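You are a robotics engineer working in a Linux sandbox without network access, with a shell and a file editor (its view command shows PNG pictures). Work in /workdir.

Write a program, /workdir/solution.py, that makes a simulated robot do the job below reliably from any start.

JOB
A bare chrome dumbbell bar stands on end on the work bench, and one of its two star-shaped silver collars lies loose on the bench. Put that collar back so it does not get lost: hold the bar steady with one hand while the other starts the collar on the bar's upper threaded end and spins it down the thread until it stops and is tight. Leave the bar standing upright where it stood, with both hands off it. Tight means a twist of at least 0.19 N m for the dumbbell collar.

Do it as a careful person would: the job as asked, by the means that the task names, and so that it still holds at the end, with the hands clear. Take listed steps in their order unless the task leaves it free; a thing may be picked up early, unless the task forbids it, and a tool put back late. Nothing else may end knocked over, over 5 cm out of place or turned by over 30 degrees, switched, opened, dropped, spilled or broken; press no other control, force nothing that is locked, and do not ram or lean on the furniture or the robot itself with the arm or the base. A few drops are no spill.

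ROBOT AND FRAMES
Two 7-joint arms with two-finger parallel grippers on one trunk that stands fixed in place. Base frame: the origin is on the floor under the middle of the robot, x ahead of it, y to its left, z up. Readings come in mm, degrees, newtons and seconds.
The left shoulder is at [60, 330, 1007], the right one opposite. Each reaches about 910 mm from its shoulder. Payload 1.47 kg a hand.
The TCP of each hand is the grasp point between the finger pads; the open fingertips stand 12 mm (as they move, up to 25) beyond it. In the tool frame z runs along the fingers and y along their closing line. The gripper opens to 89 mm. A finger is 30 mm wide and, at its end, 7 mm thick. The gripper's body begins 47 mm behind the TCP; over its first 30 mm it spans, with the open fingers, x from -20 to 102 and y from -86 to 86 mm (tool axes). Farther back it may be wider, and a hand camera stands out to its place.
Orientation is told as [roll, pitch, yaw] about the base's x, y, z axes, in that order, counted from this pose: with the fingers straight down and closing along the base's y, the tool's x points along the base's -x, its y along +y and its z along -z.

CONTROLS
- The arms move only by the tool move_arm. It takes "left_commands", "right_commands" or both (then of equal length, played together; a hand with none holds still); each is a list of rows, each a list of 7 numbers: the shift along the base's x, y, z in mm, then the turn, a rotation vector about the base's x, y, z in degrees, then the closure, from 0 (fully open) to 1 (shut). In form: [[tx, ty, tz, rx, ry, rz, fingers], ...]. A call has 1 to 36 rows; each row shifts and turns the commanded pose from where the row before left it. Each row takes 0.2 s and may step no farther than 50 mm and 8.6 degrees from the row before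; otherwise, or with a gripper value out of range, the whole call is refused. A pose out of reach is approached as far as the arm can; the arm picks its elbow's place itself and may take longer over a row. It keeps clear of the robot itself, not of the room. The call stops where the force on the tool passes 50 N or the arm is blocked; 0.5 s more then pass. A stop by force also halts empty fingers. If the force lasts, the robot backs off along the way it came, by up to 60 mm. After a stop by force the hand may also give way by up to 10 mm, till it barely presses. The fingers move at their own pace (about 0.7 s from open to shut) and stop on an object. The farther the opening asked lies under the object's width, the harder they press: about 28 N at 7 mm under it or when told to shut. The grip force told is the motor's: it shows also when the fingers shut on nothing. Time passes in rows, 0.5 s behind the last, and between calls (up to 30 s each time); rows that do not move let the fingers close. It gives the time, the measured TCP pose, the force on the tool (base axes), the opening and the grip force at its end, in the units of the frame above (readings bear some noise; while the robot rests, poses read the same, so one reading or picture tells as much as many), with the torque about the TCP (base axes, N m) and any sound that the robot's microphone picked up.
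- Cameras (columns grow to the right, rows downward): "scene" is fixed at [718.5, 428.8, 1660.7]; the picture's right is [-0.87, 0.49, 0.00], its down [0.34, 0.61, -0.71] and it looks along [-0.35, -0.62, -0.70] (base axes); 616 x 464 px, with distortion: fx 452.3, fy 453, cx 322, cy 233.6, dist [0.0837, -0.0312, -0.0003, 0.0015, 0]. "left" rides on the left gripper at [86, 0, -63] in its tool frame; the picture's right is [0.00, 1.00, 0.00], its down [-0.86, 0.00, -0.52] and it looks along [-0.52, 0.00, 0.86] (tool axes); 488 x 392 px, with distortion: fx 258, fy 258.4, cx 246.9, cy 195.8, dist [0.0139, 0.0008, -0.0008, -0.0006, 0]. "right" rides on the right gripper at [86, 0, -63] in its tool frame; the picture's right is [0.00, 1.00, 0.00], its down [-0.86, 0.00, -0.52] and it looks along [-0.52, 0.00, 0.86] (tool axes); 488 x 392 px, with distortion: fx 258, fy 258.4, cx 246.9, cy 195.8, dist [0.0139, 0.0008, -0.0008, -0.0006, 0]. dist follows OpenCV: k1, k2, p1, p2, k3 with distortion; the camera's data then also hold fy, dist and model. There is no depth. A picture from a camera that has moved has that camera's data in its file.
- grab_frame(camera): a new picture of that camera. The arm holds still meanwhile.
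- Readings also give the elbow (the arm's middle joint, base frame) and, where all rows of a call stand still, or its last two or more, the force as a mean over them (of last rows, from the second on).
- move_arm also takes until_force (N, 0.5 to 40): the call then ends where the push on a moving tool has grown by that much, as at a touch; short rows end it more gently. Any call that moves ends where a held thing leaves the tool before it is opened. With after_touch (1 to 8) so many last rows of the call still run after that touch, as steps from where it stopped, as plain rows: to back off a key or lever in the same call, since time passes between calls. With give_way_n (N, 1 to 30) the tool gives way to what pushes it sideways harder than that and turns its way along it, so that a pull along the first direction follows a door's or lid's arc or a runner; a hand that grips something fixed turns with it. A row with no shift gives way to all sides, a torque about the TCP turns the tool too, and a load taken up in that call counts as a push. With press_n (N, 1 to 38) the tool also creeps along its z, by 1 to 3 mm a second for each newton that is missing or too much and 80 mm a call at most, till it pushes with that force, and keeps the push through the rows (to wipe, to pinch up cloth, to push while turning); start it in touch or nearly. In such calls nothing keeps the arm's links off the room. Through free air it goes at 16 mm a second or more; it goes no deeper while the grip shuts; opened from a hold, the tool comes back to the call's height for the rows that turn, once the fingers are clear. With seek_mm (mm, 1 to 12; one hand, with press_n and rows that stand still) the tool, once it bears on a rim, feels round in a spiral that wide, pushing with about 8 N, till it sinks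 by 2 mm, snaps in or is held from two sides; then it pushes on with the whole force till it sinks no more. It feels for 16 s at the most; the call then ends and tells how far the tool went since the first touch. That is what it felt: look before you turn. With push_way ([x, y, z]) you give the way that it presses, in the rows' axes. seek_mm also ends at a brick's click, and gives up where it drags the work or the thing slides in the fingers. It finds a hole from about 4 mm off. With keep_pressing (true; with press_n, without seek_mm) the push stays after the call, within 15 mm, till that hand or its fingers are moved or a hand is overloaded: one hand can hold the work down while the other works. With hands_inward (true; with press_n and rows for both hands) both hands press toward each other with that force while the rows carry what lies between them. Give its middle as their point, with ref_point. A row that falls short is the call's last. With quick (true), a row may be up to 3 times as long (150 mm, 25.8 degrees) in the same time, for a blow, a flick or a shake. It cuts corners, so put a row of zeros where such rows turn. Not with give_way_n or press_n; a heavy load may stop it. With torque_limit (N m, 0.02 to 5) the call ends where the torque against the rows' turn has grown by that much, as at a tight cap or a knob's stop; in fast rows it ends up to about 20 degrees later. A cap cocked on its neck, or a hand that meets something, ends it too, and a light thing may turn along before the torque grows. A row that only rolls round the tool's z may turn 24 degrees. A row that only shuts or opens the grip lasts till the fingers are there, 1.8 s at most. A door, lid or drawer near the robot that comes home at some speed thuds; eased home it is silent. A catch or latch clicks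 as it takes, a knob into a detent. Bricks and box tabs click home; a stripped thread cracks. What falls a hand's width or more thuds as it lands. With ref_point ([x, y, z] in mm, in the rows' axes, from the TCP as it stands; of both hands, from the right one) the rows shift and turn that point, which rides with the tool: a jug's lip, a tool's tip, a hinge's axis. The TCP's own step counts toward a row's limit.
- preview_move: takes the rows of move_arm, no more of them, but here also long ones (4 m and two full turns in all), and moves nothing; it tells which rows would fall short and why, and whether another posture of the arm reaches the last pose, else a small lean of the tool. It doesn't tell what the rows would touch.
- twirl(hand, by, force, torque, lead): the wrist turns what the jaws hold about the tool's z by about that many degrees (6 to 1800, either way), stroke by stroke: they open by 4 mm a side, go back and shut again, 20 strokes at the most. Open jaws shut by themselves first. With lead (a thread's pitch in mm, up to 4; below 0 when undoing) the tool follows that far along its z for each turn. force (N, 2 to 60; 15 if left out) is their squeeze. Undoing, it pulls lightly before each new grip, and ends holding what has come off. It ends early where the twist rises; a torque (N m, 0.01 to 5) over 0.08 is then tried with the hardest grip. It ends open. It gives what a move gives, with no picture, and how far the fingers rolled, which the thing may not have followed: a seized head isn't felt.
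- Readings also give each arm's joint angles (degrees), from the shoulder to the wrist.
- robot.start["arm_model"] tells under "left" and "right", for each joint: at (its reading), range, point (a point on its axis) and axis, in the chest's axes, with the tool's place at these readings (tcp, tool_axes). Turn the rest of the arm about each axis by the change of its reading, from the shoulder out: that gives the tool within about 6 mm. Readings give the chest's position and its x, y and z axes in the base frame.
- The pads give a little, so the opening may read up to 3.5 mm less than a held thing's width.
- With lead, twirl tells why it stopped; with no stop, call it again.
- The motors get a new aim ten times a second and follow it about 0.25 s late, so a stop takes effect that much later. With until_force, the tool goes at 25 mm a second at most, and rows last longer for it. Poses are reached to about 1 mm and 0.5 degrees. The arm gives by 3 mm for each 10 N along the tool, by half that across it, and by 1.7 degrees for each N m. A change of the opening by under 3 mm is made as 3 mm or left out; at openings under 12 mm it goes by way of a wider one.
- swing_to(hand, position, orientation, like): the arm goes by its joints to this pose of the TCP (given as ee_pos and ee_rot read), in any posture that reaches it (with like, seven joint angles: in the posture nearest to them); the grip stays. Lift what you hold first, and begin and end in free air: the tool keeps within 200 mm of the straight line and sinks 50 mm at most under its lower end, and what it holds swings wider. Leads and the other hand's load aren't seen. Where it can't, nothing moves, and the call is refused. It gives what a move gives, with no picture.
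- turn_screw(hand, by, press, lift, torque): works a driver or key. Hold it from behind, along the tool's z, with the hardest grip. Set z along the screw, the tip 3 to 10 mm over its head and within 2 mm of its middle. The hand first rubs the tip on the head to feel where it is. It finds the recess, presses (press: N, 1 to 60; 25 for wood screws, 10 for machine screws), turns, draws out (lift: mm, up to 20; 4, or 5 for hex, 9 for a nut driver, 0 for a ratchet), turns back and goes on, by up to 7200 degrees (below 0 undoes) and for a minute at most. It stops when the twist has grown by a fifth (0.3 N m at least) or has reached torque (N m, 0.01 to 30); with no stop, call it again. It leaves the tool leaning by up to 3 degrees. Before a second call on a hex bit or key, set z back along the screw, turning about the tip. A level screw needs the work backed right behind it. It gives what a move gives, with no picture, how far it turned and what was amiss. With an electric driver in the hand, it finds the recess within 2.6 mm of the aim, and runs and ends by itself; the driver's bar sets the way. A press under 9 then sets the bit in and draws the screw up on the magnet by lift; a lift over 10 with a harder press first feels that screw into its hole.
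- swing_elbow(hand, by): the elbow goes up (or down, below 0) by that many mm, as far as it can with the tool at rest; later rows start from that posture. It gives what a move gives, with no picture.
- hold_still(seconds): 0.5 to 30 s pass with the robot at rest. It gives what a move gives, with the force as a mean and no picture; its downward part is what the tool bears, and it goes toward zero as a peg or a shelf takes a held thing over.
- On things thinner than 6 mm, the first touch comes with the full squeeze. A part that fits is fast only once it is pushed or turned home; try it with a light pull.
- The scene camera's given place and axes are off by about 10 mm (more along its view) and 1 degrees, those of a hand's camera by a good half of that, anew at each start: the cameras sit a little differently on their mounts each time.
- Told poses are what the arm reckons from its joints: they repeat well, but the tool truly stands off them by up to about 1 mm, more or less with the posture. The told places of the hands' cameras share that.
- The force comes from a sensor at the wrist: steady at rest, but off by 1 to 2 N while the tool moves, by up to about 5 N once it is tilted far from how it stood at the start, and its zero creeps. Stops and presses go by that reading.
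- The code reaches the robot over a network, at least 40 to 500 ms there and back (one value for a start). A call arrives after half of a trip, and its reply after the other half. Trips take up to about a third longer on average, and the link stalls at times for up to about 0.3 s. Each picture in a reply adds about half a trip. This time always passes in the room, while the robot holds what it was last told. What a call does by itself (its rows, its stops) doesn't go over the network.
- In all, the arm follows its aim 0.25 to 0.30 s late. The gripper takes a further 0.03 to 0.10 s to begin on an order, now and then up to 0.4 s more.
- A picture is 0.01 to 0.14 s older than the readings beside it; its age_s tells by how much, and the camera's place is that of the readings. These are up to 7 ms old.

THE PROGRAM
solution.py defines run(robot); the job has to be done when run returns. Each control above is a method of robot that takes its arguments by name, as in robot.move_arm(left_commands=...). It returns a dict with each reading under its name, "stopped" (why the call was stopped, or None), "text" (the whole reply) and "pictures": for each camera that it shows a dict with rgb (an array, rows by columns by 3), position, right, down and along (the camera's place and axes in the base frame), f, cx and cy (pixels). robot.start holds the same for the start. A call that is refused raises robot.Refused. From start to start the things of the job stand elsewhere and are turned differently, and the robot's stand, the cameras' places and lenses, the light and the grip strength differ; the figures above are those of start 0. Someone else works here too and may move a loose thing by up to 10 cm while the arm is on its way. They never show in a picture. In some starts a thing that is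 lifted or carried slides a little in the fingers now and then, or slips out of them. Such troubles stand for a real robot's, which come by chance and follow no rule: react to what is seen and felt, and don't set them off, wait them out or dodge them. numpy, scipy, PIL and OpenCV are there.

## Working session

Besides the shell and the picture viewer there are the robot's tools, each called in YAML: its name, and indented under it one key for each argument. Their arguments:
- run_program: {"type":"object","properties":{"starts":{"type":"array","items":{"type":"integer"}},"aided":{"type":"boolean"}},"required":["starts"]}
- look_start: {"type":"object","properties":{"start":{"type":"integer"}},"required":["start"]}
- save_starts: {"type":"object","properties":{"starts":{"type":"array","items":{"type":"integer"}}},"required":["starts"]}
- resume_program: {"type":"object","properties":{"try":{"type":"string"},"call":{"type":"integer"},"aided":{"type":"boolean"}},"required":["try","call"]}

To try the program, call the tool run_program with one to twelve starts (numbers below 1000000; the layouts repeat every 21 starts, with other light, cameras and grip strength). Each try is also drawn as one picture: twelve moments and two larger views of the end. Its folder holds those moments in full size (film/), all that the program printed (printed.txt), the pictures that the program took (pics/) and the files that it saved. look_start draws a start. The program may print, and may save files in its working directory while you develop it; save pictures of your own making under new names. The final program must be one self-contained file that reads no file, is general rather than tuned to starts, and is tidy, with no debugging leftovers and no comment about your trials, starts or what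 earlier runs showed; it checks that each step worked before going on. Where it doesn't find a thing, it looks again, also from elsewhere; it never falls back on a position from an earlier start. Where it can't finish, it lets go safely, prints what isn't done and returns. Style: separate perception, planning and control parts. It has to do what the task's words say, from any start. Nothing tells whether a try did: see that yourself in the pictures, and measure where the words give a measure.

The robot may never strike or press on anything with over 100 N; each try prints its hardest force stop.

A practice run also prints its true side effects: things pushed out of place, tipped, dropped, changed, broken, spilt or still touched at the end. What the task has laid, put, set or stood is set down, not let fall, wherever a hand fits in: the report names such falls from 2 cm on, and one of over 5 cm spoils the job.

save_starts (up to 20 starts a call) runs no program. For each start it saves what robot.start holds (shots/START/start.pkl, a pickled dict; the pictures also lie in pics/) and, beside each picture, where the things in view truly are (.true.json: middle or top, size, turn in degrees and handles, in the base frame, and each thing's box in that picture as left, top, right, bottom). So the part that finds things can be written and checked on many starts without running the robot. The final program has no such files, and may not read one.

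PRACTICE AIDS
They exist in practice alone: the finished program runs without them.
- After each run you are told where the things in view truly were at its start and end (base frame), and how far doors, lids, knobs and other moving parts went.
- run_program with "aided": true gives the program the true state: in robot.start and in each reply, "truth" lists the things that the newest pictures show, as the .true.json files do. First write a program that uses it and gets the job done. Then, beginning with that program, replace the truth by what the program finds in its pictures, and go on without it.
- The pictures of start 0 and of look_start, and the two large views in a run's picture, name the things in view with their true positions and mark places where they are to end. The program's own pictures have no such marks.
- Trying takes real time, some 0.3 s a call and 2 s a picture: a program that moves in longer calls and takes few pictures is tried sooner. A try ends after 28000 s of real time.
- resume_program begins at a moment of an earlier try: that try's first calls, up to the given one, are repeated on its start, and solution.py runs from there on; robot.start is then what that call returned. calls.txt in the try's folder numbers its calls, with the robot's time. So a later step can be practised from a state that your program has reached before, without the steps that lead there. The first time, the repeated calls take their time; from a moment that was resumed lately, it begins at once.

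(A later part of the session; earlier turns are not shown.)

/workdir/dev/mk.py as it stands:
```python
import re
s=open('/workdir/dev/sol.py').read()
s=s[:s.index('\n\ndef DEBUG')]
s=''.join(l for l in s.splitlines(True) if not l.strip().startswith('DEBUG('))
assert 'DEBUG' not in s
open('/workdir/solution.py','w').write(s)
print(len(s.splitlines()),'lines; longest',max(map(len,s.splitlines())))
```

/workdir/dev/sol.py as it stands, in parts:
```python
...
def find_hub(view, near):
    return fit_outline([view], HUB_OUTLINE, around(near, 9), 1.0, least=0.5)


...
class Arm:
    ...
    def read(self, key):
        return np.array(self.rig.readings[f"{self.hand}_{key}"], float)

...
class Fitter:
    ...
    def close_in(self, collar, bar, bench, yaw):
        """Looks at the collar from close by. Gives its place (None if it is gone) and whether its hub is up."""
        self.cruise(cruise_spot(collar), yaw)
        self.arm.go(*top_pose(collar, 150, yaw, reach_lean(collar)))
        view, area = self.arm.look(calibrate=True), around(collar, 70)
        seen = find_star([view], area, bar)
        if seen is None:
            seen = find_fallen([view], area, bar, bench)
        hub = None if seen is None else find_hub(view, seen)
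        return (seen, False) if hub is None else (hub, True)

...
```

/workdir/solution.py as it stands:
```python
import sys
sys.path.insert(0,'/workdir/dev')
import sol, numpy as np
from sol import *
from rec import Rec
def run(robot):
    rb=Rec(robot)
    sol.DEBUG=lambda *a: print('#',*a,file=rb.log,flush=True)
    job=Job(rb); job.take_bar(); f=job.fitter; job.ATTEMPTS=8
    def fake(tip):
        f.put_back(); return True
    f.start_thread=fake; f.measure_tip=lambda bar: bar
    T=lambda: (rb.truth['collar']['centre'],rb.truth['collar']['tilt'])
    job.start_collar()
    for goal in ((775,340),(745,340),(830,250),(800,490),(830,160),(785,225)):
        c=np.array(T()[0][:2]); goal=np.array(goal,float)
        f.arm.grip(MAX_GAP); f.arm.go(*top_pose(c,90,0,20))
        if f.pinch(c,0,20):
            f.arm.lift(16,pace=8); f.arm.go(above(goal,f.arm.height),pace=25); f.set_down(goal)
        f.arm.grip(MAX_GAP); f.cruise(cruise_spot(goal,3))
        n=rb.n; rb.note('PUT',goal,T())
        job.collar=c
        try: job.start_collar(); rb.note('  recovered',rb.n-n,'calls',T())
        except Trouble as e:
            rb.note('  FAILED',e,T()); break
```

```bash
cd /workdir/dev; python - <<'E'
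s=open('sol.py').read()
a="hub = None if seen is None else find_hub(view, seen)"
assert s.count(a)==1
s=s.replace(a,"hub = find_hub(view, collar if seen is None else seen)")
open('sol.py','w').write(s)
E
python mk.py; cp sol.py sol_v4.py; cd ..; python -c "import solution; print('ok')"; python -m pyflakes solution.py 2>&1 | head; grep -n -i "debug\|truth\|open(" solution.py; md5sum solution.py
```

```text
1177 lines; longest 119
ok
python3.13: No module named pyflakes
5eabfe3ead8fc38c11598433f1d615bf  solution.py
```

run_program:
  starts: [2000,2001,2002,2003,2004,2005,2006,2007,2008,2009,2010,2011]
  aided: false

```text
start 2000: the program ran to its end; ended at 617 s after 298 calls; force stops 0; side effects: none; picture: runs/050_start2000/film.png
truly, at the start (base frame, mm): lower dumbbell middle [610.0, -227.0, 940.0], turned -135.0 degrees
truly, at the end (base frame, mm): lower dumbbell middle [608.0, -231.0, 940.0], turned -129.0 degrees; dumbbell collar middle [608.0, -231.0, 1050.0], turned -26.0 degrees; dumbbell collar middle [608.0, -231.0, 830.0], turned -129.0 degrees
truly, parts that move: backup disc case lid turns from 0 (shut) to 170 (open) degrees: -0 at the start, -0 to -0 on the way, -0 at the end; mix disc case lid turns from 0 (shut) to 170 (open) degrees: -0 at the start, -0 to -0 on the way, -0 at the end; kitchen scale tare button slides from 0 (shut) to 2 (open) mm: -0 at the start, -0 to -0 on the way, -0 at the end
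The collar went 78 mm down the thread and holds against 0.26 N m.
The bar stands 4 mm from where it stood.

start 2001: the program ran to its end; ended at 598 s after 290 calls; force stops 0; side effects: none; picture: runs/050_start2001/film.png
truly, at the start (base frame, mm): lower dumbbell middle [551.0, -168.0, 940.0], turned -119.0 degrees
truly, at the end (base frame, mm): lower dumbbell middle [550.0, -170.0, 940.0], turned -116.0 degrees; dumbbell collar middle [550.0, -170.0, 1050.0], turned -16.0 degrees; dumbbell collar middle [550.0, -170.0, 830.0], turned -116.0 degrees; duster middle [894.0, -285.0, 761.0], its own corners [[783.0, -405.0, 761.0], [999.0, -399.0, 763.0], [996.0, -181.0, 764.0], [781.0, -185.0, 762.0]], 100% lying open
truly, parts that move: backup disc case lid turns from 0 (shut) to 170 (open) degrees: -0 at the start, -0 to -0 on the way, -0 at the end; mix disc case lid turns from 0 (shut) to 170 (open) degrees: -0 at the start, -0 to -0 on the way, -0 at the end; kitchen scale tare button slides from 0 (shut) to 2 (open) mm: -0 at the start, -0 to -0 on the way, -0 at the end
The collar slipped from the fingers.
The collar went 78 mm down the thread and holds against 0.42 N m.
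The bar stands 4 mm from where it stood.

start 2002: the program ran to its end; ended at 607 s after 275 calls; force stops 0; side effects: none; picture: runs/050_start2002/film.png
truly, at the start (base frame, mm): lower dumbbell middle [885.0, -76.0, 940.0], turned -142.0 degrees
truly, at the end (base frame, mm): lower dumbbell middle [886.0, -76.0, 940.0], turned -145.0 degrees; dumbbell collar middle [886.0, -76.0, 1050.0], turned -71.0 degrees; dumbbell collar middle [886.0, -76.0, 830.0], turned -145.0 degrees; duster middle [844.0, -235.0, 761.0], its own corners [[733.0, -355.0, 761.0], [949.0, -349.0, 763.0], [946.0, -131.0, 764.0], [731.0, -135.0, 762.0]], 100% lying open; desk fan vanes middle [1093.0, -120.0, 1025.0], turned to -0.0 degrees (shut 0.0, open 180.0); rubber stamp middle [950.0, 50.0, 799.0], turned -90.0 degrees; desk fan speed dial middle [1065.0, -120.0, 807.0], turned to 0.0 degrees (shut 0.0, open 120.0); desk fan middle [1135.0, -120.0, 959.0], turned -90.0 degrees; backup disc case lid middle [780.0, 210.0, 770.0], turned to -0.0 degrees (shut 0.0, open 170.0); backup disc middle [778.0, 210.0, 765.0], turned -90.0 degrees; backup disc case middle [786.0, 210.0, 764.0], turned -90.0 degrees; ink pad middle [965.0, 180.0, 768.0], turned -90.0 degrees
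truly, parts that move: desk fan vanes turns from 0 (shut) to 180 (open) degrees: -0 at the start, -0 to -0 on the way, -0 at the end; desk fan speed dial turns from 0 (shut) to 120 (open) degrees: 0 at the start, 0 to 0 on the way, 0 at the end; backup disc case lid turns from 0 (shut) to 170 (open) degrees: -0 at the start, -0 to -0 on the way, -0 at the end; spray bottle trigger turns from 0 (shut) to 20 (open) degrees: -0 at the start, -0 to -0 on the way, -0 at the end; kitchen scale tare button slides from 0 (shut) to 2 (open) mm: -0 at the start, -0 to -0 on the way, -0 at the end; mix disc case lid turns from 0 (shut) to 170 (open) degrees: -0 at the start, -0 to -0 on the way, -0 at the end
The collar went 78 mm down the thread and holds against 0.27 N m.
The bar stands 1 mm from where it stood.

start 2003: the program ran to its end; ended at 675 s after 318 calls; force stops 0; side effects: none; picture: runs/050_start2003/film.png
truly, at the start (base frame, mm): lower dumbbell middle [794.0, -25.0, 940.0], turned 153.0 degrees
truly, at the end (base frame, mm): lower dumbbell middle [795.0, -23.0, 940.0], turned 153.0 degrees; dumbbell collar middle [795.0, -23.0, 1050.0], turned -45.0 degrees; dumbbell collar middle [795.0, -23.0, 830.0], turned 153.0 degrees; duster middle [894.0, -285.0, 761.0], its own corners [[783.0, -405.0, 761.0], [999.0, -399.0, 763.0], [996.0, -181.0, 764.0], [781.0, -185.0, 762.0]], 100% lying open; rubber stamp middle [1000.0, 0.0, 799.0], turned -90.0 degrees; backup disc case lid middle [830.0, 160.0, 770.0], turned to -0.0 degrees (shut 0.0, open 170.0); backup disc case middle [836.0, 160.0, 764.0], turned -90.0 degrees; desk fan vanes middle [1143.0, -170.0, 1025.0], turned to -0.0 degrees (shut 0.0, open 180.0); desk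 fan speed dial middle [1115.0, -170.0, 807.0], turned to 0.0 degrees (shut 0.0, open 120.0)
truly, parts that move: backup disc case lid turns from 0 (shut) to 170 (open) degrees: -0 at the start, -0 to -0 on the way, -0 at the end; desk fan vanes turns from 0 (shut) to 180 (open) degrees: -0 at the start, -0 to -0 on the way, -0 at the end; desk fan speed dial turns from 0 (shut) to 120 (open) degrees: 0 at the start, 0 to 0 on the way, 0 at the end; mix disc case lid turns from 0 (shut) to 170 (open) degrees: -0 at the start, -0 to -0 on the way, -0 at the end; kitchen scale tare button slides from 0 (shut) to 2 (open) mm: -0 at the start, -0 to -0 on the way, -0 at the end
The collar slipped from the fingers.
The collar went 78 mm down the thread and holds against 0.44 N m.
The bar stands 2 mm from where it stood.

start 2004: the program ran to its end; ended at 658 s after 340 calls; force stops 0; side effects: none; picture: runs/050_start2004/film.png
truly, at the start (base frame, mm): lower dumbbell middle [912.0, -58.0, 940.0], turned -11.0 degrees
truly, at the end (base frame, mm): lower dumbbell middle [911.0, -60.0, 940.0], turned -11.0 degrees; dumbbell collar middle [911.0, -60.0, 1050.0], turned -61.0 degrees; dumbbell collar middle [911.0, -60.0, 830.0], turned -11.0 degrees; duster middle [944.0, -285.0, 761.0], its own corners [[833.0, -405.0, 761.0], [1049.0, -399.0, 763.0], [1046.0, -181.0, 764.0], [831.0, -185.0, 762.0]], 100% lying open; rubber stamp middle [1050.0, 0.0, 799.0], turned -90.0 degrees; backup disc case lid middle [880.0, 160.0, 770.0], turned to -0.0 degrees (shut 0.0, open 170.0); backup disc case middle [886.0, 160.0, 764.0], turned -90.0 degrees; desk fan vanes middle [1193.0, -170.0, 1025.0], turned to -0.0 degrees (shut 0.0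, open 180.0); desk fan speed dial middle [1165.0, -170.0, 807.0], turned to 0.0 degrees (shut 0.0, open 120.0); ink pad middle [1065.0, 130.0, 768.0], turned -90.0 degrees
truly, parts that move: backup disc case lid turns from 0 (shut) to 170 (open) degrees: -0 at the start, -0 to -0 on the way, -0 at the end; desk fan vanes turns from 0 (shut) to 180 (open) degrees: -0 at the start, -0 to -0 on the way, -0 at the end; desk fan speed dial turns from 0 (shut) to 120 (open) degrees: 0 at the start, 0 to 0 on the way, 0 at the end; spray bottle trigger turns from 0 (shut) to 20 (open) degrees: -0 at the start, -0 to -0 on the way, -0 at the end; kitchen scale tare button slides from 0 (shut) to 2 (open) mm: -0 at the start, -0 to -0 on the way, -0 at the end; mix disc case lid turns from 0 (shut) to 170 (open) degrees: -0 at the start, -0 to -0 on the way, -0 at the end
The collar slipped from the fingers.
The collar went 78 mm down the thread and holds against 0.50 N m.
The bar stands 2 mm from where it stood.

start 2005: the program ran to its end; ended at 708 s after 313 calls; force stops 0; side effects: none; picture: runs/050_start2005/film.png
truly, at the start (base frame, mm): lower dumbbell middle [691.0, -298.0, 940.0], turned -146.0 degrees
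truly, at the end (base frame, mm): lower dumbbell middle [691.0, -300.0, 940.0], turned -147.0 degrees; dumbbell collar middle [691.0, -300.0, 1050.0], turned -43.0 degrees; dumbbell collar middle [691.0, -300.0, 830.0], turned -147.0 degrees; rechargeable cell middle [929.0, -511.0, 767.0], turned -55.0 degrees; mug middle [900.0, -640.0, 807.0], turned -90.0 degrees; duster middle [944.0, -285.0, 761.0], its own corners [[833.0, -405.0, 761.0], [1049.0, -399.0, 763.0], [1046.0, -181.0, 764.0], [831.0, -185.0, 762.0]], 100% lying open
truly, parts that move: backup disc case lid turns from 0 (shut) to 170 (open) degrees: -0 at the start, -0 to -0 on the way, -0 at the end; mix disc case lid turns from 0 (shut) to 170 (open) degrees: -0 at the start, -0 to -0 on the way, -0 at the end; kitchen scale tare button slides from 0 (shut) to 2 (open) mm: -0 at the start, -0 to -0 on the way, -0 at the end
The collar went 78 mm down the thread and holds against 0.27 N m.
The bar stands 3 mm from where it stood.

start 2006: the program ran to its end; ended at 600 s after 289 calls; force stops 0; side effects: none; picture: runs/050_start2006/film.png
truly, at the start (base frame, mm): lower dumbbell middle [824.0, -136.0, 940.0], turned 98.0 degrees
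truly, at the end (base frame, mm): lower dumbbell middle [822.0, -138.0, 940.0], turned 85.0 degrees; dumbbell collar middle [822.0, -138.0, 1050.0], turned -75.0 degrees; dumbbell collar middle [822.0, -138.0, 830.0], turned 85.0 degrees; duster middle [844.0, -285.0, 761.0], its own corners [[733.0, -405.0, 761.0], [949.0, -399.0, 763.0], [946.0, -181.0, 764.0], [731.0, -185.0, 762.0]], 100% lying open; rechargeable cell middle [829.0, -511.0, 767.0], turned -55.0 degrees; rechargeable cell middle [900.0, -483.0, 767.0], turned 12.0 degrees; rubber stamp middle [950.0, 0.0, 799.0], turned -90.0 degrees; desk fan vanes middle [1093.0, -170.0, 1025.0], turned to -0.0 degrees (shut 0.0, open 180.0); desk fan speed dial middle [1065.0, -170.0, 807.0], turned to 0.0 degrees (shut 0.0, open 120.0); coiled white lead connector middle [895.0, -565.0, 764.0], turned 180.0 degrees; mug middle [800.0, -640.0, 807.0], turned -90.0 degrees; desk fan middle [1135.0, -170.0, 959.0], turned -90.0 degrees
truly, parts that move: desk fan vanes turns from 0 (shut) to 180 (open) degrees: -0 at the start, -0 to -0 on the way, -0 at the end; desk fan speed dial turns from 0 (shut) to 120 (open) degrees: 0 at the start, 0 to 0 on the way, 0 at the end; backup disc case lid turns from 0 (shut) to 170 (open) degrees: -0 at the start, -0 to -0 on the way, -0 at the end; spray bottle trigger turns from 0 (shut) to 20 (open) degrees: -0 at the start, -0 to -0 on the way, -0 at the end; mix disc case lid turns from 0 (shut) to 170 (open) degrees: -0 at the start, -0 to -0 on the way, -0 at the end; kitchen scale tare button slides from 0 (shut) to 2 (open) mm: -0 at the start, -0 to -0 on the way, -0 at the end
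The collar went 78 mm down the thread and holds against 0.43 N m.
The bar stands 4 mm from where it stood.

start 2007: the program ran to its end; ended at 758 s after 362 calls; force stops 0; side effects: none; picture: runs/050_start2007/film.png
truly, at the start (base frame, mm): lower dumbbell middle [809.0, -51.0, 940.0], turned 153.0 degrees
truly, at the end (base frame, mm): lower dumbbell middle [804.0, -55.0, 940.0], turned 154.0 degrees; dumbbell collar middle [804.0, -55.0, 1050.0], turned -40.0 degrees; dumbbell collar middle [804.0, -55.0, 830.0], turned 154.0 degrees; duster middle [944.0, -235.0, 761.0], its own corners [[833.0, -355.0, 761.0], [1049.0, -349.0, 763.0], [1046.0, -131.0, 764.0], [831.0, -135.0, 762.0]], 100% lying open; rechargeable cell middle [929.0, -461.0, 767.0], turned -55.0 degrees; rechargeable cell middle [1000.0, -433.0, 767.0], turned 12.0 degrees; rubber stamp middle [1050.0, 50.0, 799.0], turned -90.0 degrees
truly, parts that move: backup disc case lid turns from 0 (shut) to 170 (open) degrees: -0 at the start, -0 to -0 on the way, -0 at the end; desk fan vanes turns from 0 (shut) to 180 (open) degrees: -0 at the start, -0 to -0 on the way, -0 at the end; desk fan speed dial turns from 0 (shut) to 120 (open) degrees: 0 at the start, 0 to 0 on the way, 0 at the end; mix disc case lid turns from 0 (shut) to 170 (open) degrees: -0 at the start, -0 to -0 on the way, -0 at the end; kitchen scale tare button slides from 0 (shut) to 2 (open) mm: -0 at the start, -0 to -0 on the way, -0 at the end
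The collar slipped from the fingers.
The collar slipped from the fingers.
The collar slipped from the fingers.
The collar went 78 mm down the thread and holds against 0.48 N m.
The bar stands 7 mm from where it stood.

start 2008: the program ran to its end; ended at 863 s after 442 calls; force stops 0; side effects: none; picture: runs/050_start2008/film.png
truly, at the start (base frame, mm): lower dumbbell middle [628.0, -250.0, 940.0], turned -86.0 degrees
truly, at the end (base frame, mm): lower dumbbell middle [626.0, -253.0, 940.0], turned -87.0 degrees; dumbbell collar middle [626.0, -253.0, 1050.0], turned -26.0 degrees; dumbbell collar middle [626.0, -253.0, 830.0], turned -87.0 degrees; duster middle [944.0, -335.0, 761.0], its own corners [[833.0, -455.0, 761.0], [1049.0, -449.0, 763.0], [1046.0, -231.0, 764.0], [831.0, -235.0, 762.0]], 100% lying open
truly, parts that move: backup disc case lid turns from 0 (shut) to 170 (open) degrees: -0 at the start, -0 to -0 on the way, -0 at the end; mix disc case lid turns from 0 (shut) to 170 (open) degrees: -0 at the start, -0 to -0 on the way, -0 at the end; kitchen scale tare button slides from 0 (shut) to 2 (open) mm: -0 at the start, -0 to -0 on the way, -0 at the end
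The collar slipped from the fingers.
The collar slipped from the fingers.
The collar went 78 mm down the thread and holds against 0.29 N m.
The bar stands 1 mm from where it stood.

start 2009: the program ran to its end; ended at 574 s after 295 calls; force stops 0; side effects: none; picture: runs/050_start2009/film.png
truly, at the start (base frame, mm): lower dumbbell middle [666.0, -194.0, 940.0], turned -51.0 degrees
truly, at the end (base frame, mm): lower dumbbell middle [669.0, -190.0, 940.0], turned -48.0 degrees; dumbbell collar middle [669.0, -190.0, 1050.0], turned -35.0 degrees; dumbbell collar middle [669.0, -190.0, 830.0], turned -48.0 degrees; duster middle [894.0, -285.0, 761.0], its own corners [[783.0, -405.0, 761.0], [999.0, -399.0, 763.0], [996.0, -181.0, 764.0], [781.0, -185.0, 762.0]], 100% lying open; rechargeable cell middle [879.0, -511.0, 767.0], turned -55.0 degrees; mug middle [850.0, -640.0, 807.0], turned -90.0 degrees; rechargeable cell middle [950.0, -483.0, 767.0], turned 12.0 degrees
truly, parts that move: backup disc case lid turns from 0 (shut) to 170 (open) degrees: -0 at the start, -0 to -0 on the way, -0 at the end; mix disc case lid turns from 0 (shut) to 170 (open) degrees: -0 at the start, -0 to -0 on the way, -0 at the end; kitchen scale tare button slides from 0 (shut) to 2 (open) mm: -0 at the start, -0 to -0 on the way, -0 at the end
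The collar went 78 mm down the thread and holds against 0.44 N m.
The bar stands 4 mm from where it stood.

start 2010: the program ran to its end; ended at 744 s after 337 calls; force stops 0; side effects: none; picture: runs/050_start2010/film.png
truly, at the start (base frame, mm): lower dumbbell middle [616.0, -28.0, 940.0], turned 72.0 degrees
truly, at the end (base frame, mm): lower dumbbell middle [614.0, -29.0, 940.0], turned 58.0 degrees; dumbbell collar middle [614.0, -29.0, 1050.0], turned -38.0 degrees; dumbbell collar middle [614.0, -29.0, 830.0], turned 58.0 degrees; backup disc case lid middle [780.0, 160.0, 770.0], turned to -0.0 degrees (shut 0.0, open 170.0)
truly, parts that move: backup disc case lid turns from 0 (shut) to 170 (open) degrees: -0 at the start, -0 to -0 on the way, -0 at the end; mix disc case lid turns from 0 (shut) to 170 (open) degrees: -0 at the start, -0 to -0 on the way, -0 at the end; kitchen scale tare button slides from 0 (shut) to 2 (open) mm: -0 at the start, -0 to -0 on the way, -0 at the end
The collar went 78 mm down the thread and holds against 0.35 N m.
The bar stands 3 mm from where it stood.

start 2011: the program ran to its end; ended at 560 s after 284 calls; force stops 0; side effects: none; picture: runs/050_start2011/film.png
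truly, at the start (base frame, mm): lower dumbbell middle [710.0, -98.0, 940.0], turned 130.0 degrees
truly, at the end (base frame, mm): lower dumbbell middle [708.0, -99.0, 940.0], turned 134.0 degrees; dumbbell collar middle [708.0, -99.0, 1050.0], turned -29.0 degrees; dumbbell collar middle [708.0, -99.0, 830.0], turned 134.0 degrees; duster middle [944.0, -235.0, 761.0], its own corners [[833.0, -355.0, 761.0], [1049.0, -349.0, 763.0], [1046.0, -131.0, 764.0], [831.0, -135.0, 762.0]], 100% lying open
truly, parts that move: backup disc case lid turns from 0 (shut) to 170 (open) degrees: -0 at the start, -0 to -0 on the way, -0 at the end; mix disc case lid turns from 0 (shut) to 170 (open) degrees: -0 at the start, -0 to -0 on the way, -0 at the end; kitchen scale tare button slides from 0 (shut) to 2 (open) mm: -0 at the start, -0 to -0 on the way, -0 at the end
The collar slipped from the fingers.
The collar went 78 mm down the thread and holds against 0.32 N m.
The bar stands 3 mm from where it stood.
```

```bash
cd /workdir; md5sum solution.py; cp solution.py dev/solution_v4_clean.py; ls runs | grep '^050'; ls runs/050_start2008 runs/050_start2008/film; ls runs/050_start2008/pics | wc -l
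```

```text
5eabfe3ead8fc38c11598433f1d615bf  solution.py
050_start2000
050_start2001
050_start2002
050_start2003
050_start2004
050_start2005
050_start2006
050_start2007
050_start2008
050_start2009
050_start2010
050_start2011
runs/050_start2008:
calls.txt
film
film.png
pics
printed.txt
solution.py

runs/050_start2008/film:
00_0s.png
01_30s.png
02_70s.png
03_100s.png
04_157s.png
05_196s.png
06_275s.png
07_345s.png
08_479s.png
09_613s.png
10_799s.png
11_863s.png
60
```

View /workdir/runs/050_start2008/film.png

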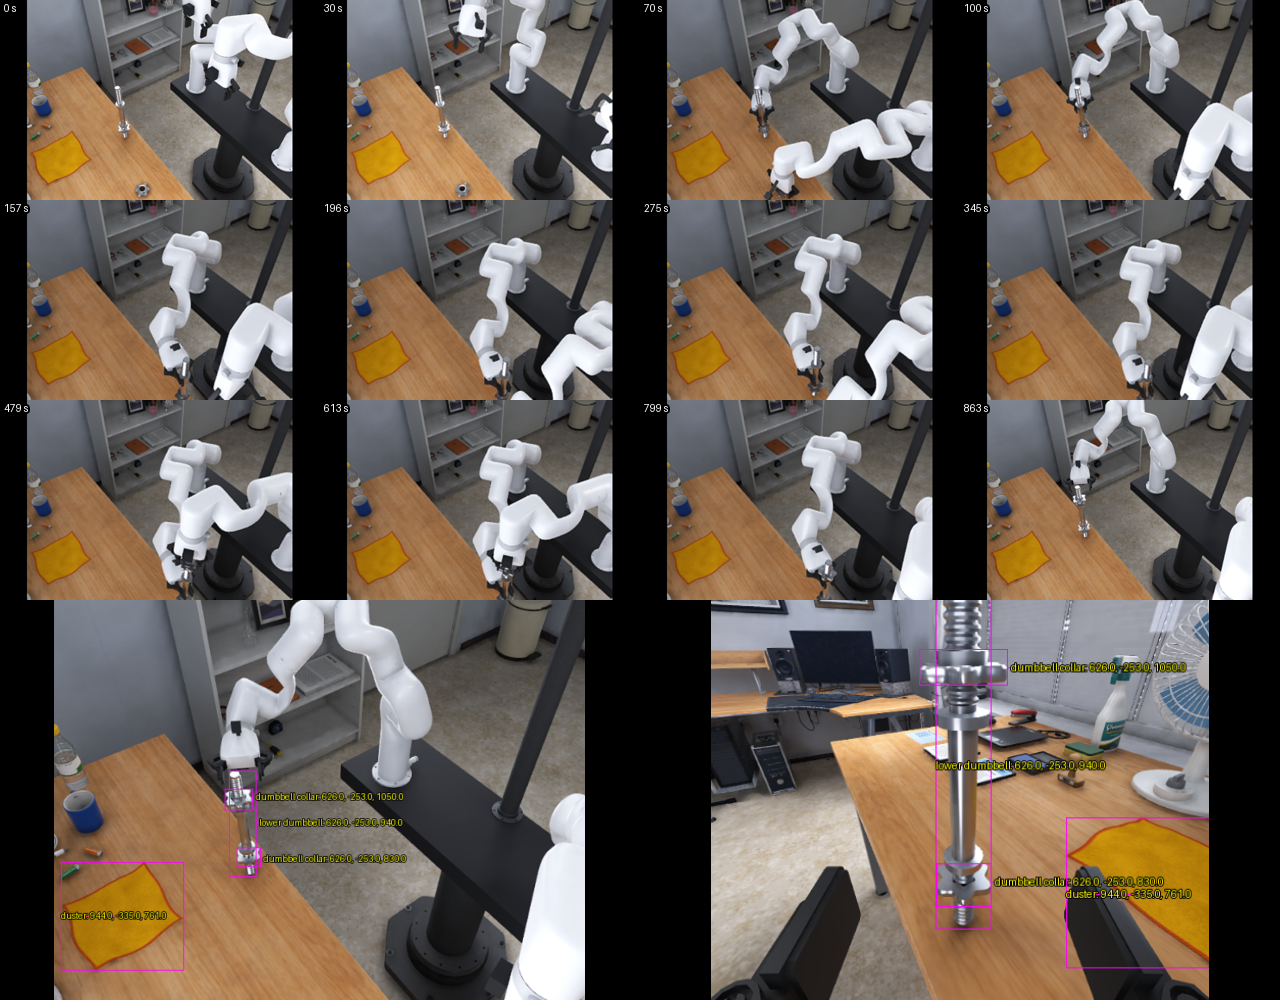

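run_program:
  starts: [110,1007,1011]
  aided: false

```text
start 110: the program ran to its end; ended at 638 s after 294 calls; force stops 0; side effects: none; picture: runs/051_start110/film.png
truly, at the start (base frame, mm): lower dumbbell middle [610.0, -227.0, 940.0], turned -135.0 degrees
truly, at the end (base frame, mm): lower dumbbell middle [606.0, -234.0, 940.0], turned -130.0 degrees; dumbbell collar middle [606.0, -234.0, 1050.0], turned -25.0 degrees; dumbbell collar middle [606.0, -234.0, 830.0], turned -130.0 degrees
truly, parts that move: backup disc case lid turns from 0 (shut) to 170 (open) degrees: -0 at the start, -0 to -0 on the way, -0 at the end; mix disc case lid turns from 0 (shut) to 170 (open) degrees: -0 at the start, -0 to -0 on the way, -0 at the end; kitchen scale tare button slides from 0 (shut) to 2 (open) mm: -0 at the start, -0 to -0 on the way, -0 at the end
The collar went 78 mm down the thread and holds against 0.26 N m.
The bar stands 8 mm from where it stood.

start 1007: the program ran to its end; ended at 884 s after 475 calls; force stops 0; side effects: none; picture: runs/051_start1007/film.png
truly, at the start (base frame, mm): lower dumbbell middle [570.0, -36.0, 940.0], turned 116.0 degrees
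truly, at the end (base frame, mm): lower dumbbell middle [567.0, -41.0, 940.0], turned 118.0 degrees; dumbbell collar middle [567.0, -41.0, 1050.0], turned -30.0 degrees; dumbbell collar middle [567.0, -41.0, 830.0], turned 118.0 degrees; duster middle [894.0, -285.0, 761.0], its own corners [[783.0, -405.0, 761.0], [999.0, -399.0, 763.0], [996.0, -181.0, 764.0], [781.0, -185.0, 762.0]], 100% lying open
truly, parts that move: backup disc case lid turns from 0 (shut) to 170 (open) degrees: -0 at the start, -0 to -0 on the way, -0 at the end; mix disc case lid turns from 0 (shut) to 170 (open) degrees: -0 at the start, -0 to -0 on the way, -0 at the end; kitchen scale tare button slides from 0 (shut) to 2 (open) mm: -0 at the start, -0 to -0 on the way, -0 at the end
The collar slipped from the fingers.
The collar slipped from the fingers.
The collar slipped from the fingers.
The collar slipped from the fingers.
The collar slipped from the fingers.
The collar slipped from the fingers.
The collar went 78 mm down the thread and holds against 0.26 N m.
The bar stands 6 mm from where it stood.

start 1011: the program ran to its end; ended at 649 s after 322 calls; force stops 0; side effects: none; picture: runs/051_start1011/film.png
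truly, at the start (base frame, mm): lower dumbbell middle [555.0, -6.0, 940.0], turned 88.0 degrees
truly, at the end (base frame, mm): lower dumbbell middle [554.0, -7.0, 940.0], turned 87.0 degrees; dumbbell collar middle [554.0, -7.0, 1050.0], turned -20.0 degrees; dumbbell collar middle [554.0, -7.0, 830.0], turned 87.0 degrees; duster middle [894.0, -285.0, 761.0], its own corners [[783.0, -405.0, 761.0], [999.0, -399.0, 763.0], [996.0, -181.0, 764.0], [781.0, -185.0, 762.0]], 100% lying open
truly, parts that move: backup disc case lid turns from 0 (shut) to 170 (open) degrees: -0 at the start, -0 to -0 on the way, -0 at the end; mix disc case lid turns from 0 (shut) to 170 (open) degrees: -0 at the start, -0 to -0 on the way, -0 at the end; kitchen scale tare button slides from 0 (shut) to 2 (open) mm: -0 at the start, -0 to -0 on the way, -0 at the end
The collar slipped from the fingers.
The collar went 78 mm down the thread and holds against 0.28 N m.
The bar stands 3 mm from where it stood.
```

run_program:
  starts: [2012,2013,2014,2015,2016,2017,2018,2019,2020,2021,2022,2023]
  aided: false

```text
start 2012: the program ran to its end; ended at 632 s after 280 calls; force stops 0; side effects: none; picture: runs/052_start2012/film.png
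truly, at the start (base frame, mm): lower dumbbell middle [591.0, -111.0, 940.0], turned -33.0 degrees
truly, at the end (base frame, mm): lower dumbbell middle [591.0, -110.0, 940.0], turned -31.0 degrees; dumbbell collar middle [591.0, -110.0, 1050.0], turned -22.0 degrees; dumbbell collar middle [591.0, -110.0, 830.0], turned -31.0 degrees; duster middle [844.0, -335.0, 761.0], its own corners [[733.0, -455.0, 761.0], [949.0, -449.0, 763.0], [946.0, -231.0, 764.0], [731.0, -235.0, 762.0]], 100% lying open
truly, parts that move: backup disc case lid turns from 0 (shut) to 170 (open) degrees: -0 at the start, -0 to -0 on the way, -0 at the end; mix disc case lid turns from 0 (shut) to 170 (open) degrees: -0 at the start, -0 to -0 on the way, -0 at the end; kitchen scale tare button slides from 0 (shut) to 2 (open) mm: -0 at the start, -0 to -0 on the way, -0 at the end
The collar went 78 mm down the thread and holds against 0.42 N m.
The bar stands 2 mm from where it stood.

start 2013: the program ran to its end; ended at 742 s after 357 calls; force stops 0; side effects: none; picture: runs/052_start2013/film.png
truly, at the start (base frame, mm): lower dumbbell middle [784.0, -79.0, 940.0], turned 9.0 degrees
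truly, at the end (base frame, mm): lower dumbbell middle [785.0, -79.0, 940.0], turned 6.0 degrees; dumbbell collar middle [785.0, -79.0, 1050.0], turned -44.0 degrees; dumbbell collar middle [785.0, -79.0, 830.0], turned 6.0 degrees; duster middle [894.0, -285.0, 761.0], its own corners [[783.0, -405.0, 761.0], [999.0, -399.0, 763.0], [996.0, -181.0, 764.0], [781.0, -185.0, 762.0]], 100% lying open; rubber stamp middle [1000.0, 0.0, 799.0], turned -90.0 degrees; rechargeable cell middle [879.0, -511.0, 767.0], turned -55.0 degrees; backup disc case lid middle [830.0, 160.0, 770.0], turned to -0.0 degrees (shut 0.0, open 170.0); rechargeable cell middle [950.0, -483.0, 767.0], turned 12.0 degrees; backup disc case middle [836.0, 160.0, 764.0], turned -90.0 degrees
truly, parts that move: backup disc case lid turns from 0 (shut) to 170 (open) degrees: -0 at the start, -0 to -0 on the way, -0 at the end; desk fan vanes turns from 0 (shut) to 180 (open) degrees: -0 at the start, -0 to -0 on the way, -0 at the end; desk fan speed dial turns from 0 (shut) to 120 (open) degrees: 0 at the start, 0 to 0 on the way, 0 at the end; mix disc case lid turns from 0 (shut) to 170 (open) degrees: -0 at the start, -0 to -0 on the way, -0 at the end; kitchen scale tare button slides from 0 (shut) to 2 (open) mm: -0 at the start, -0 to -0 on the way, -0 at the end
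The collar slipped from the fingers.
The collar went 78 mm down the thread and holds against 0.46 N m.
The bar stands 1 mm from where it stood.

start 2014: the program ran to its end; ended at 629 s after 317 calls; force stops 0; side effects: none; picture: runs/052_start2014/film.png
truly, at the start (base frame, mm): lower dumbbell middle [554.0, 69.0, 940.0], turned 155.0 degrees
truly, at the end (base frame, mm): lower dumbbell middle [553.0, 67.0, 940.0], turned 159.0 degrees; dumbbell collar middle [553.0, 67.0, 1050.0], turned -57.0 degrees; dumbbell collar middle [553.0, 67.0, 830.0], turned 159.0 degrees; duster middle [894.0, -235.0, 761.0], its own corners [[783.0, -355.0, 761.0], [999.0, -349.0, 763.0], [996.0, -131.0, 764.0], [781.0, -135.0, 762.0]], 100% lying open
truly, parts that move: backup disc case lid turns from 0 (shut) to 170 (open) degrees: -0 at the start, -0 to -0 on the way, -0 at the end; mix disc case lid turns from 0 (shut) to 170 (open) degrees: -0 at the start, -0 to -0 on the way, -0 at the end; kitchen scale tare button slides from 0 (shut) to 2 (open) mm: -0 at the start, -0 to -0 on the way, -0 at the end
The collar went 79 mm down the thread and holds against 0.41 N m.
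The bar stands 2 mm from where it stood.

start 2015: the program ran to its end; ended at 579 s after 302 calls; force stops 0; side effects: none; picture: runs/052_start2015/film.png
truly, at the start (base frame, mm): lower dumbbell middle [570.0, -36.0, 940.0], turned 116.0 degrees
truly, at the end (base frame, mm): lower dumbbell middle [568.0, -40.0, 940.0], turned 122.0 degrees; dumbbell collar middle [568.0, -40.0, 1050.0], turned -87.0 degrees; dumbbell collar middle [568.0, -40.0, 830.0], turned 122.0 degrees; duster middle [894.0, -285.0, 761.0], its own corners [[783.0, -405.0, 761.0], [999.0, -399.0, 763.0], [996.0, -181.0, 764.0], [781.0, -185.0, 762.0]], 100% lying open
truly, parts that move: backup disc case lid turns from 0 (shut) to 170 (open) degrees: -0 at the start, -0 to -0 on the way, -0 at the end; mix disc case lid turns from 0 (shut) to 170 (open) degrees: -0 at the start, -0 to -0 on the way, -0 at the end; kitchen scale tare button slides from 0 (shut) to 2 (open) mm: -0 at the start, -0 to -0 on the way, -0 at the end
The collar went 79 mm down the thread and holds against 0.32 N m.
The bar stands 5 mm from where it stood.

start 2016: the program ran to its end; ended at 633 s after 342 calls; force stops 0; side effects: none; picture: runs/052_start2016/film.png
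truly, at the start (base frame, mm): lower dumbbell middle [540.0, -277.0, 940.0], turned -178.0 degrees
truly, at the end (base frame, mm): lower dumbbell middle [542.0, -280.0, 940.0], turned 178.0 degrees; dumbbell collar middle [542.0, -280.0, 1050.0], turned -24.0 degrees; dumbbell collar middle [542.0, -280.0, 830.0], turned 178.0 degrees
truly, parts that move: backup disc case lid turns from 0 (shut) to 170 (open) degrees: -0 at the start, -0 to -0 on the way, -0 at the end; mix disc case lid turns from 0 (shut) to 170 (open) degrees: -0 at the start, -0 to -0 on the way, -0 at the end; kitchen scale tare button slides from 0 (shut) to 2 (open) mm: -0 at the start, -0 to -0 on the way, -0 at the end
The collar slipped from the fingers.
The collar slipped from the fingers.
The collar went 78 mm down the thread and holds against 0.32 N m.
The bar stands 4 mm from where it stood.

start 2017: the program ran to its end; ended at 665 s after 316 calls; force stops 0; side effects: none; picture: runs/052_start2017/film.png
truly, at the start (base frame, mm): lower dumbbell middle [883.0, -73.0, 940.0], turned 0.0 degrees
truly, at the end (base frame, mm): lower dumbbell middle [883.0, -74.0, 940.0], turned -11.0 degrees; dumbbell collar middle [883.0, -74.0, 1050.0], turned -67.0 degrees; dumbbell collar middle [883.0, -74.0, 830.0], turned -11.0 degrees; duster middle [894.0, -235.0, 761.0], its own corners [[783.0, -355.0, 761.0], [999.0, -349.0, 763.0], [996.0, -131.0, 764.0], [781.0, -135.0, 762.0]], 100% lying open; rubber stamp middle [1000.0, 50.0, 799.0], turned -90.0 degrees; rechargeable cell middle [879.0, -461.0, 767.0], turned -55.0 degrees; desk fan vanes middle [1143.0, -120.0, 1025.0], turned to -0.0 degrees (shut 0.0, open 180.0); rechargeable cell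 middle [950.0, -433.0, 767.0], turned 12.0 degrees; desk fan speed dial middle [1115.0, -120.0, 807.0], turned to 0.0 degrees (shut 0.0, open 120.0); backup disc case lid middle [830.0, 210.0, 770.0], turned to -0.0 degrees (shut 0.0, open 170.0); backup disc middle [828.0, 210.0, 765.0], turned -90.0 degrees; backup disc case middle [836.0, 210.0, 764.0], turned -90.0 degrees; desk fan middle [1185.0, -120.0, 959.0], turned -90.0 degrees
truly, parts that move: desk fan vanes turns from 0 (shut) to 180 (open) degrees: -0 at the start, -0 to -0 on the way, -0 at the end; desk fan speed dial turns from 0 (shut) to 120 (open) degrees: 0 at the start, 0 to 0 on the way, 0 at the end; backup disc case lid turns from 0 (shut) to 170 (open) degrees: -0 at the start, -0 to -0 on the way, -0 at the end; spray bottle trigger turns from 0 (shut) to 20 (open) degrees: -0 at the start, -0 to -0 on the way, -0 at the end; mix disc case lid turns from 0 (shut) to 170 (open) degrees: -0 at the start, -0 to -0 on the way, -0 at the end; kitchen scale tare button slides from 0 (shut) to 2 (open) mm: -0 at the start, -0 to -0 on the way, -0 at the end
The collar went 78 mm down the thread and holds against 0.28 N m.
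The bar stands 2 mm from where it stood.

start 2018: the program ran to its end; ended at 639 s after 315 calls; force stops 0; side effects: none; picture: runs/052_start2018/film.png
truly, at the start (base frame, mm): lower dumbbell middle [716.0, -126.0, 940.0], turned 161.0 degrees
truly, at the end (base frame, mm): lower dumbbell middle [713.0, -123.0, 940.0], turned 160.0 degrees; dumbbell collar middle [713.0, -123.0, 1050.0], turned -39.0 degrees; dumbbell collar middle [713.0, -123.0, 830.0], turned 160.0 degrees; duster middle [944.0, -335.0, 761.0], its own corners [[833.0, -455.0, 761.0], [1049.0, -449.0, 763.0], [1046.0, -231.0, 764.0], [831.0, -235.0, 762.0]], 100% lying open
truly, parts that move: backup disc case lid turns from 0 (shut) to 170 (open) degrees: -0 at the start, -0 to -0 on the way, -0 at the end; mix disc case lid turns from 0 (shut) to 170 (open) degrees: -0 at the start, -0 to -0 on the way, -0 at the end; kitchen scale tare button slides from 0 (shut) to 2 (open) mm: -0 at the start, -0 to -0 on the way, -0 at the end
The collar slipped from the fingers.
The collar went 78 mm down the thread and holds against 0.44 N m.
The bar stands 5 mm from where it stood.

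start 2019: the program ran to its end; ended at 620 s after 317 calls; force stops 0; side effects: none; picture: runs/052_start2019/film.png
truly, at the start (base frame, mm): lower dumbbell middle [555.0, -6.0, 940.0], turned 88.0 degrees
truly, at the end (base frame, mm): lower dumbbell middle [556.0, -6.0, 940.0], turned 86.0 degrees; dumbbell collar middle [556.0, -6.0, 1050.0], turned -14.0 degrees; dumbbell collar middle [556.0, -6.0, 830.0], turned 86.0 degrees; duster middle [894.0, -285.0, 761.0], its own corners [[783.0, -405.0, 761.0], [999.0, -399.0, 763.0], [996.0, -181.0, 764.0], [781.0, -185.0, 762.0]], 100% lying open
truly, parts that move: backup disc case lid turns from 0 (shut) to 170 (open) degrees: -0 at the start, -0 to -0 on the way, -0 at the end; mix disc case lid turns from 0 (shut) to 170 (open) degrees: -0 at the start, -0 to -0 on the way, -0 at the end; kitchen scale tare button slides from 0 (shut) to 2 (open) mm: -0 at the start, -0 to -0 on the way, -0 at the end
The collar went 78 mm down the thread and holds against 0.26 N m.
The bar stands 2 mm from where it stood.

start 2020: the program ran to its end; ended at 646 s after 334 calls; force stops 0; side effects: none; picture: runs/052_start2020/film.png
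truly, at the start (base frame, mm): lower dumbbell middle [714.0, -224.0, 940.0], turned 57.0 degrees
truly, at the end (base frame, mm): lower dumbbell middle [714.0, -221.0, 940.0], turned 55.0 degrees; dumbbell collar middle [714.0, -221.0, 1050.0], turned -43.0 degrees; dumbbell collar middle [714.0, -221.0, 830.0], turned 55.0 degrees; duster middle [894.0, -285.0, 761.0], its own corners [[783.0, -405.0, 761.0], [999.0, -399.0, 763.0], [996.0, -181.0, 764.0], [781.0, -185.0, 762.0]], 100% lying open; rechargeable cell middle [879.0, -511.0, 767.0], turned -55.0 degrees; mug middle [850.0, -640.0, 807.0], turned -90.0 degrees; rechargeable cell middle [950.0, -483.0, 767.0], turned 12.0 degrees
truly, parts that move: desk fan vanes turns from 0 (shut) to 180 (open) degrees: -0 at the start, -0 to -0 on the way, -0 at the end; desk fan speed dial turns from 0 (shut) to 120 (open) degrees: 0 at the start, 0 to 0 on the way, 0 at the end; backup disc case lid turns from 0 (shut) to 170 (open) degrees: -0 at the start, -0 to -0 on the way, -0 at the end; mix disc case lid turns from 0 (shut) to 170 (open) degrees: -0 at the start, -0 to -0 on the way, -0 at the end; kitchen scale tare button slides from 0 (shut) to 2 (open) mm: -0 at the start, -0 to -0 on the way, -0 at the end
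The collar slipped from the fingers.
The collar slipped from the fingers.
The collar went 78 mm down the thread and holds against 0.30 N m.
The bar stands 4 mm from where it stood.

start 2021: the program ran to its end; ended at 845 s after 380 calls; force stops 0; side effects: none; picture: runs/052_start2021/film.png
truly, at the start (base frame, mm): lower dumbbell middle [610.0, -227.0, 940.0], turned -135.0 degrees
truly, at the end (base frame, mm): lower dumbbell middle [608.0, -229.0, 940.0], turned -131.0 degrees; dumbbell collar middle [608.0, -229.0, 1050.0], turned -32.0 degrees; dumbbell collar middle [608.0, -229.0, 830.0], turned -131.0 degrees
truly, parts that move: backup disc case lid turns from 0 (shut) to 170 (open) degrees: -0 at the start, -0 to -0 on the way, -0 at the end; mix disc case lid turns from 0 (shut) to 170 (open) degrees: -0 at the start, -0 to -0 on the way, -0 at the end; kitchen scale tare button slides from 0 (shut) to 2 (open) mm: -0 at the start, -0 to -0 on the way, -0 at the end
The collar slipped from the fingers.
The collar slipped from the fingers.
The collar slipped from the fingers.
The collar went 78 mm down the thread and holds against 0.41 N m.
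The bar stands 4 mm from where it stood.

start 2022: the program ran to its end; ended at 559 s after 289 calls; force stops 0; side effects: none; picture: runs/052_start2022/film.png
truly, at the start (base frame, mm): lower dumbbell middle [551.0, -168.0, 940.0], turned -119.0 degrees
truly, at the end (base frame, mm): lower dumbbell middle [553.0, -168.0, 940.0], turned -117.0 degrees; dumbbell collar middle [553.0, -168.0, 1050.0], turned -16.0 degrees; dumbbell collar middle [553.0, -168.0, 830.0], turned -117.0 degrees; duster middle [894.0, -285.0, 761.0], its own corners [[783.0, -405.0, 761.0], [999.0, -399.0, 763.0], [996.0, -181.0, 764.0], [781.0, -185.0, 762.0]], 100% lying open
truly, parts that move: backup disc case lid turns from 0 (shut) to 170 (open) degrees: -0 at the start, -0 to -0 on the way, -0 at the end; mix disc case lid turns from 0 (shut) to 170 (open) degrees: -0 at the start, -0 to -0 on the way, -0 at the end; kitchen scale tare button slides from 0 (shut) to 2 (open) mm: -0 at the start, -0 to -0 on the way, -0 at the end
The collar went 78 mm down the thread and holds against 0.43 N m.
The bar stands 2 mm from where it stood.

start 2023: the program ran to its end; ended at 1147 s after 603 calls; force stops 0; side effects: none; picture: runs/052_start2023/film.png
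truly, at the start (base frame, mm): lower dumbbell middle [885.0, -76.0, 940.0], turned -142.0 degrees
truly, at the end (base frame, mm): lower dumbbell middle [881.0, -77.0, 940.0], turned -132.0 degrees; dumbbell collar middle [881.0, -77.0, 1050.0], turned 22.0 degrees; dumbbell collar middle [881.0, -77.0, 830.0], turned -132.0 degrees; duster middle [844.0, -235.0, 761.0], its own corners [[733.0, -355.0, 761.0], [949.0, -349.0, 763.0], [946.0, -131.0, 764.0], [731.0, -135.0, 762.0]], 100% lying open; desk fan vanes middle [1093.0, -120.0, 1025.0], turned to -0.0 degrees (shut 0.0, open 180.0); rubber stamp middle [950.0, 50.0, 799.0], turned -90.0 degrees; desk fan speed dial middle [1065.0, -120.0, 807.0], turned to 0.0 degrees (shut 0.0, open 120.0); rechargeable cell middle [900.0, -433.0, 767.0], turned 12.0 degrees; rechargeable cell middle [829.0, -461.0, 767.0], turned -55.0 degrees; desk fan middle [1135.0, -120.0, 959.0], turned -90.0 degrees; backup disc case lid middle [780.0, 210.0, 770.0], turned to -0.0 degrees (shut 0.0, open 170.0); backup disc middle [778.0, 210.0, 765.0], turned -90.0 degrees; backup disc case middle [786.0, 210.0, 764.0], turned -90.0 degrees; coiled white lead connector middle [895.0, -515.0, 764.0], turned 180.0 degrees; ink pad middle [965.0, 180.0, 768.0], turned -90.0 degrees
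truly, parts that move: desk fan vanes turns from 0 (shut) to 180 (open) degrees: -0 at the start, -0 to -0 on the way, -0 at the end; desk fan speed dial turns from 0 (shut) to 120 (open) degrees: 0 at the start, 0 to 0 on the way, 0 at the end; backup disc case lid turns from 0 (shut) to 170 (open) degrees: -0 at the start, -0 to -0 on the way, -0 at the end; spray bottle trigger turns from 0 (shut) to 20 (open) degrees: -0 at the start, -0 to -0 on the way, -0 at the end; mix disc case lid turns from 0 (shut) to 170 (open) degrees: -0 at the start, -0 to -0 on the way, -0 at the end; kitchen scale tare button slides from 0 (shut) to 2 (open) mm: -0 at the start, -0 to -0 on the way, -0 at the end
The collar slipped from the fingers.
The collar slipped from the fingers.
The collar slipped from the fingers.
The collar slipped from the fingers.
The collar slipped from the fingers.
The collar slipped from the fingers.
The collar slipped from the fingers.
The collar slipped from the fingers.
The collar went 79 mm down the thread and holds against 0.31 N m.
The bar stands 4 mm from where it stood.
```

View /workdir/runs/052_start2023/film.png

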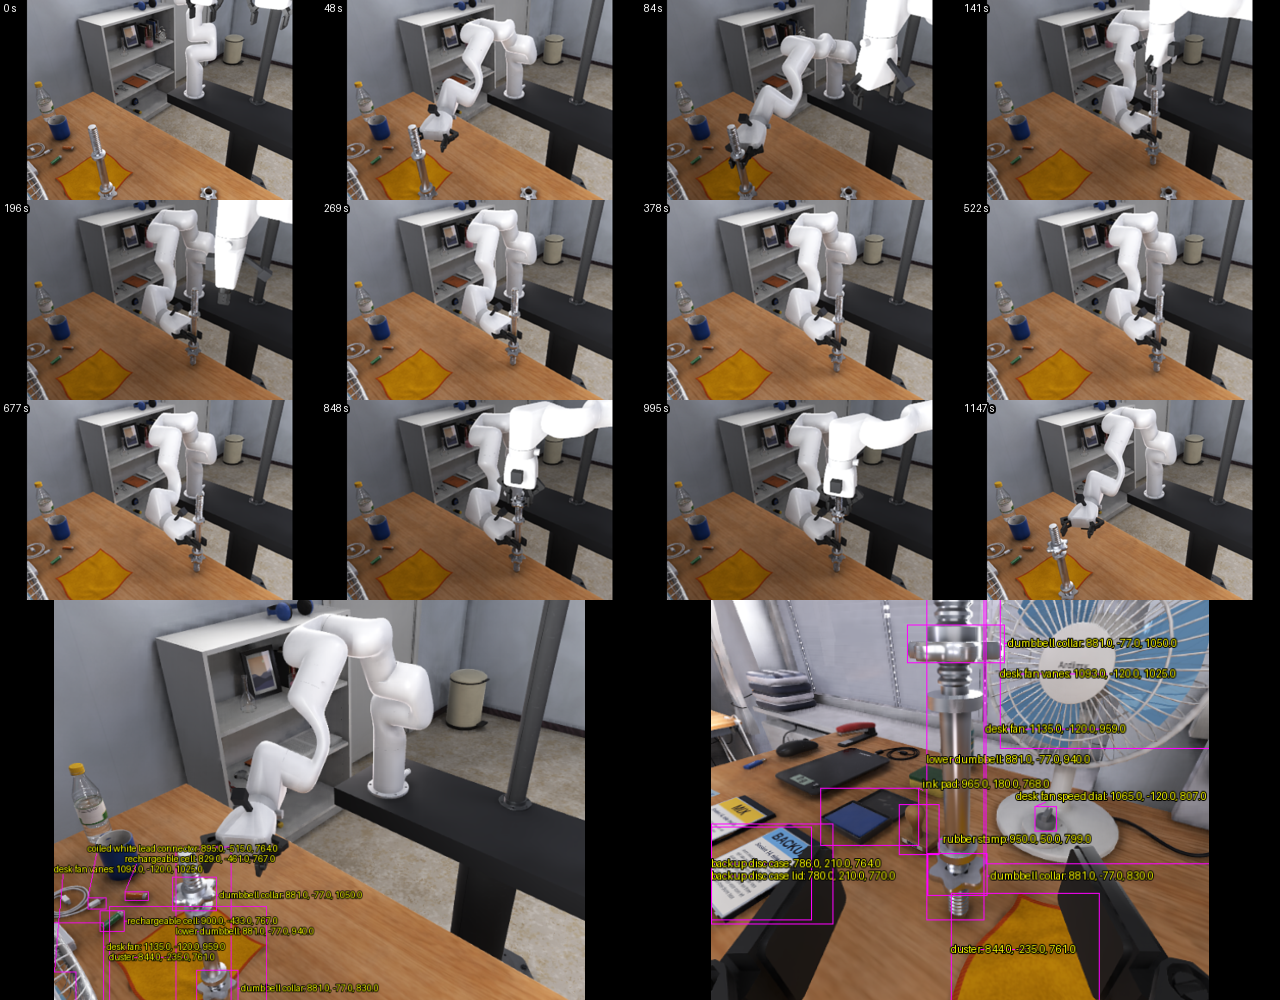

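```bash
cd /workdir; md5sum solution.py runs/052_start2023/solution.py runs/050_start2000/solution.py; grep -n -i -E "debug|truth|open\(|pickle|/workdir" solution.py; echo "tries: $(ls -d runs/05[012]_* | wc -l)"; echo "with slips: $(grep -l slipped runs/05[012]_*/printed.txt | wc -l)"; echo "slips: $(cat runs/05[012]_*/printed.txt | grep -c slipped)"; cat runs/05[012]_*/printed.txt | grep -o "against [0-9.]*" | sort | sed -n '1p;$p'; cat runs/05[012]_*/printed.txt | grep -o "stands [0-9]*" | sort -k2 -n | sed -n '1p;$p'; grep -h -E "Not done|anew" runs/05[012]_*/printed.txt; tail -16 solution.py
```

```text
5eabfe3ead8fc38c11598433f1d615bf  solution.py
5eabfe3ead8fc38c11598433f1d615bf  runs/052_start2023/solution.py
5eabfe3ead8fc38c11598433f1d615bf  runs/050_start2000/solution.py
tries: 27
with slips: 14
slips: 33
against 0.26
against 0.50
stands 1
stands 8


def attempt(step, aim, robot):
    try:
        step()
    except (Trouble, robot.Refused) as trouble:
        print(f"Not done: {aim} ({trouble}).")


def run(robot):
    job = Job(robot)
    attempt(job.fit_collar, "screwing the collar on tight", robot)
    if job.home is not None:
        attempt(job.fitter.withdraw, "clearing the left hand", robot)
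        attempt(job.return_bar, "leaving the bar upright in its place", robot)
        attempt(job.holder.release, "clearing the right hand", robot)
```

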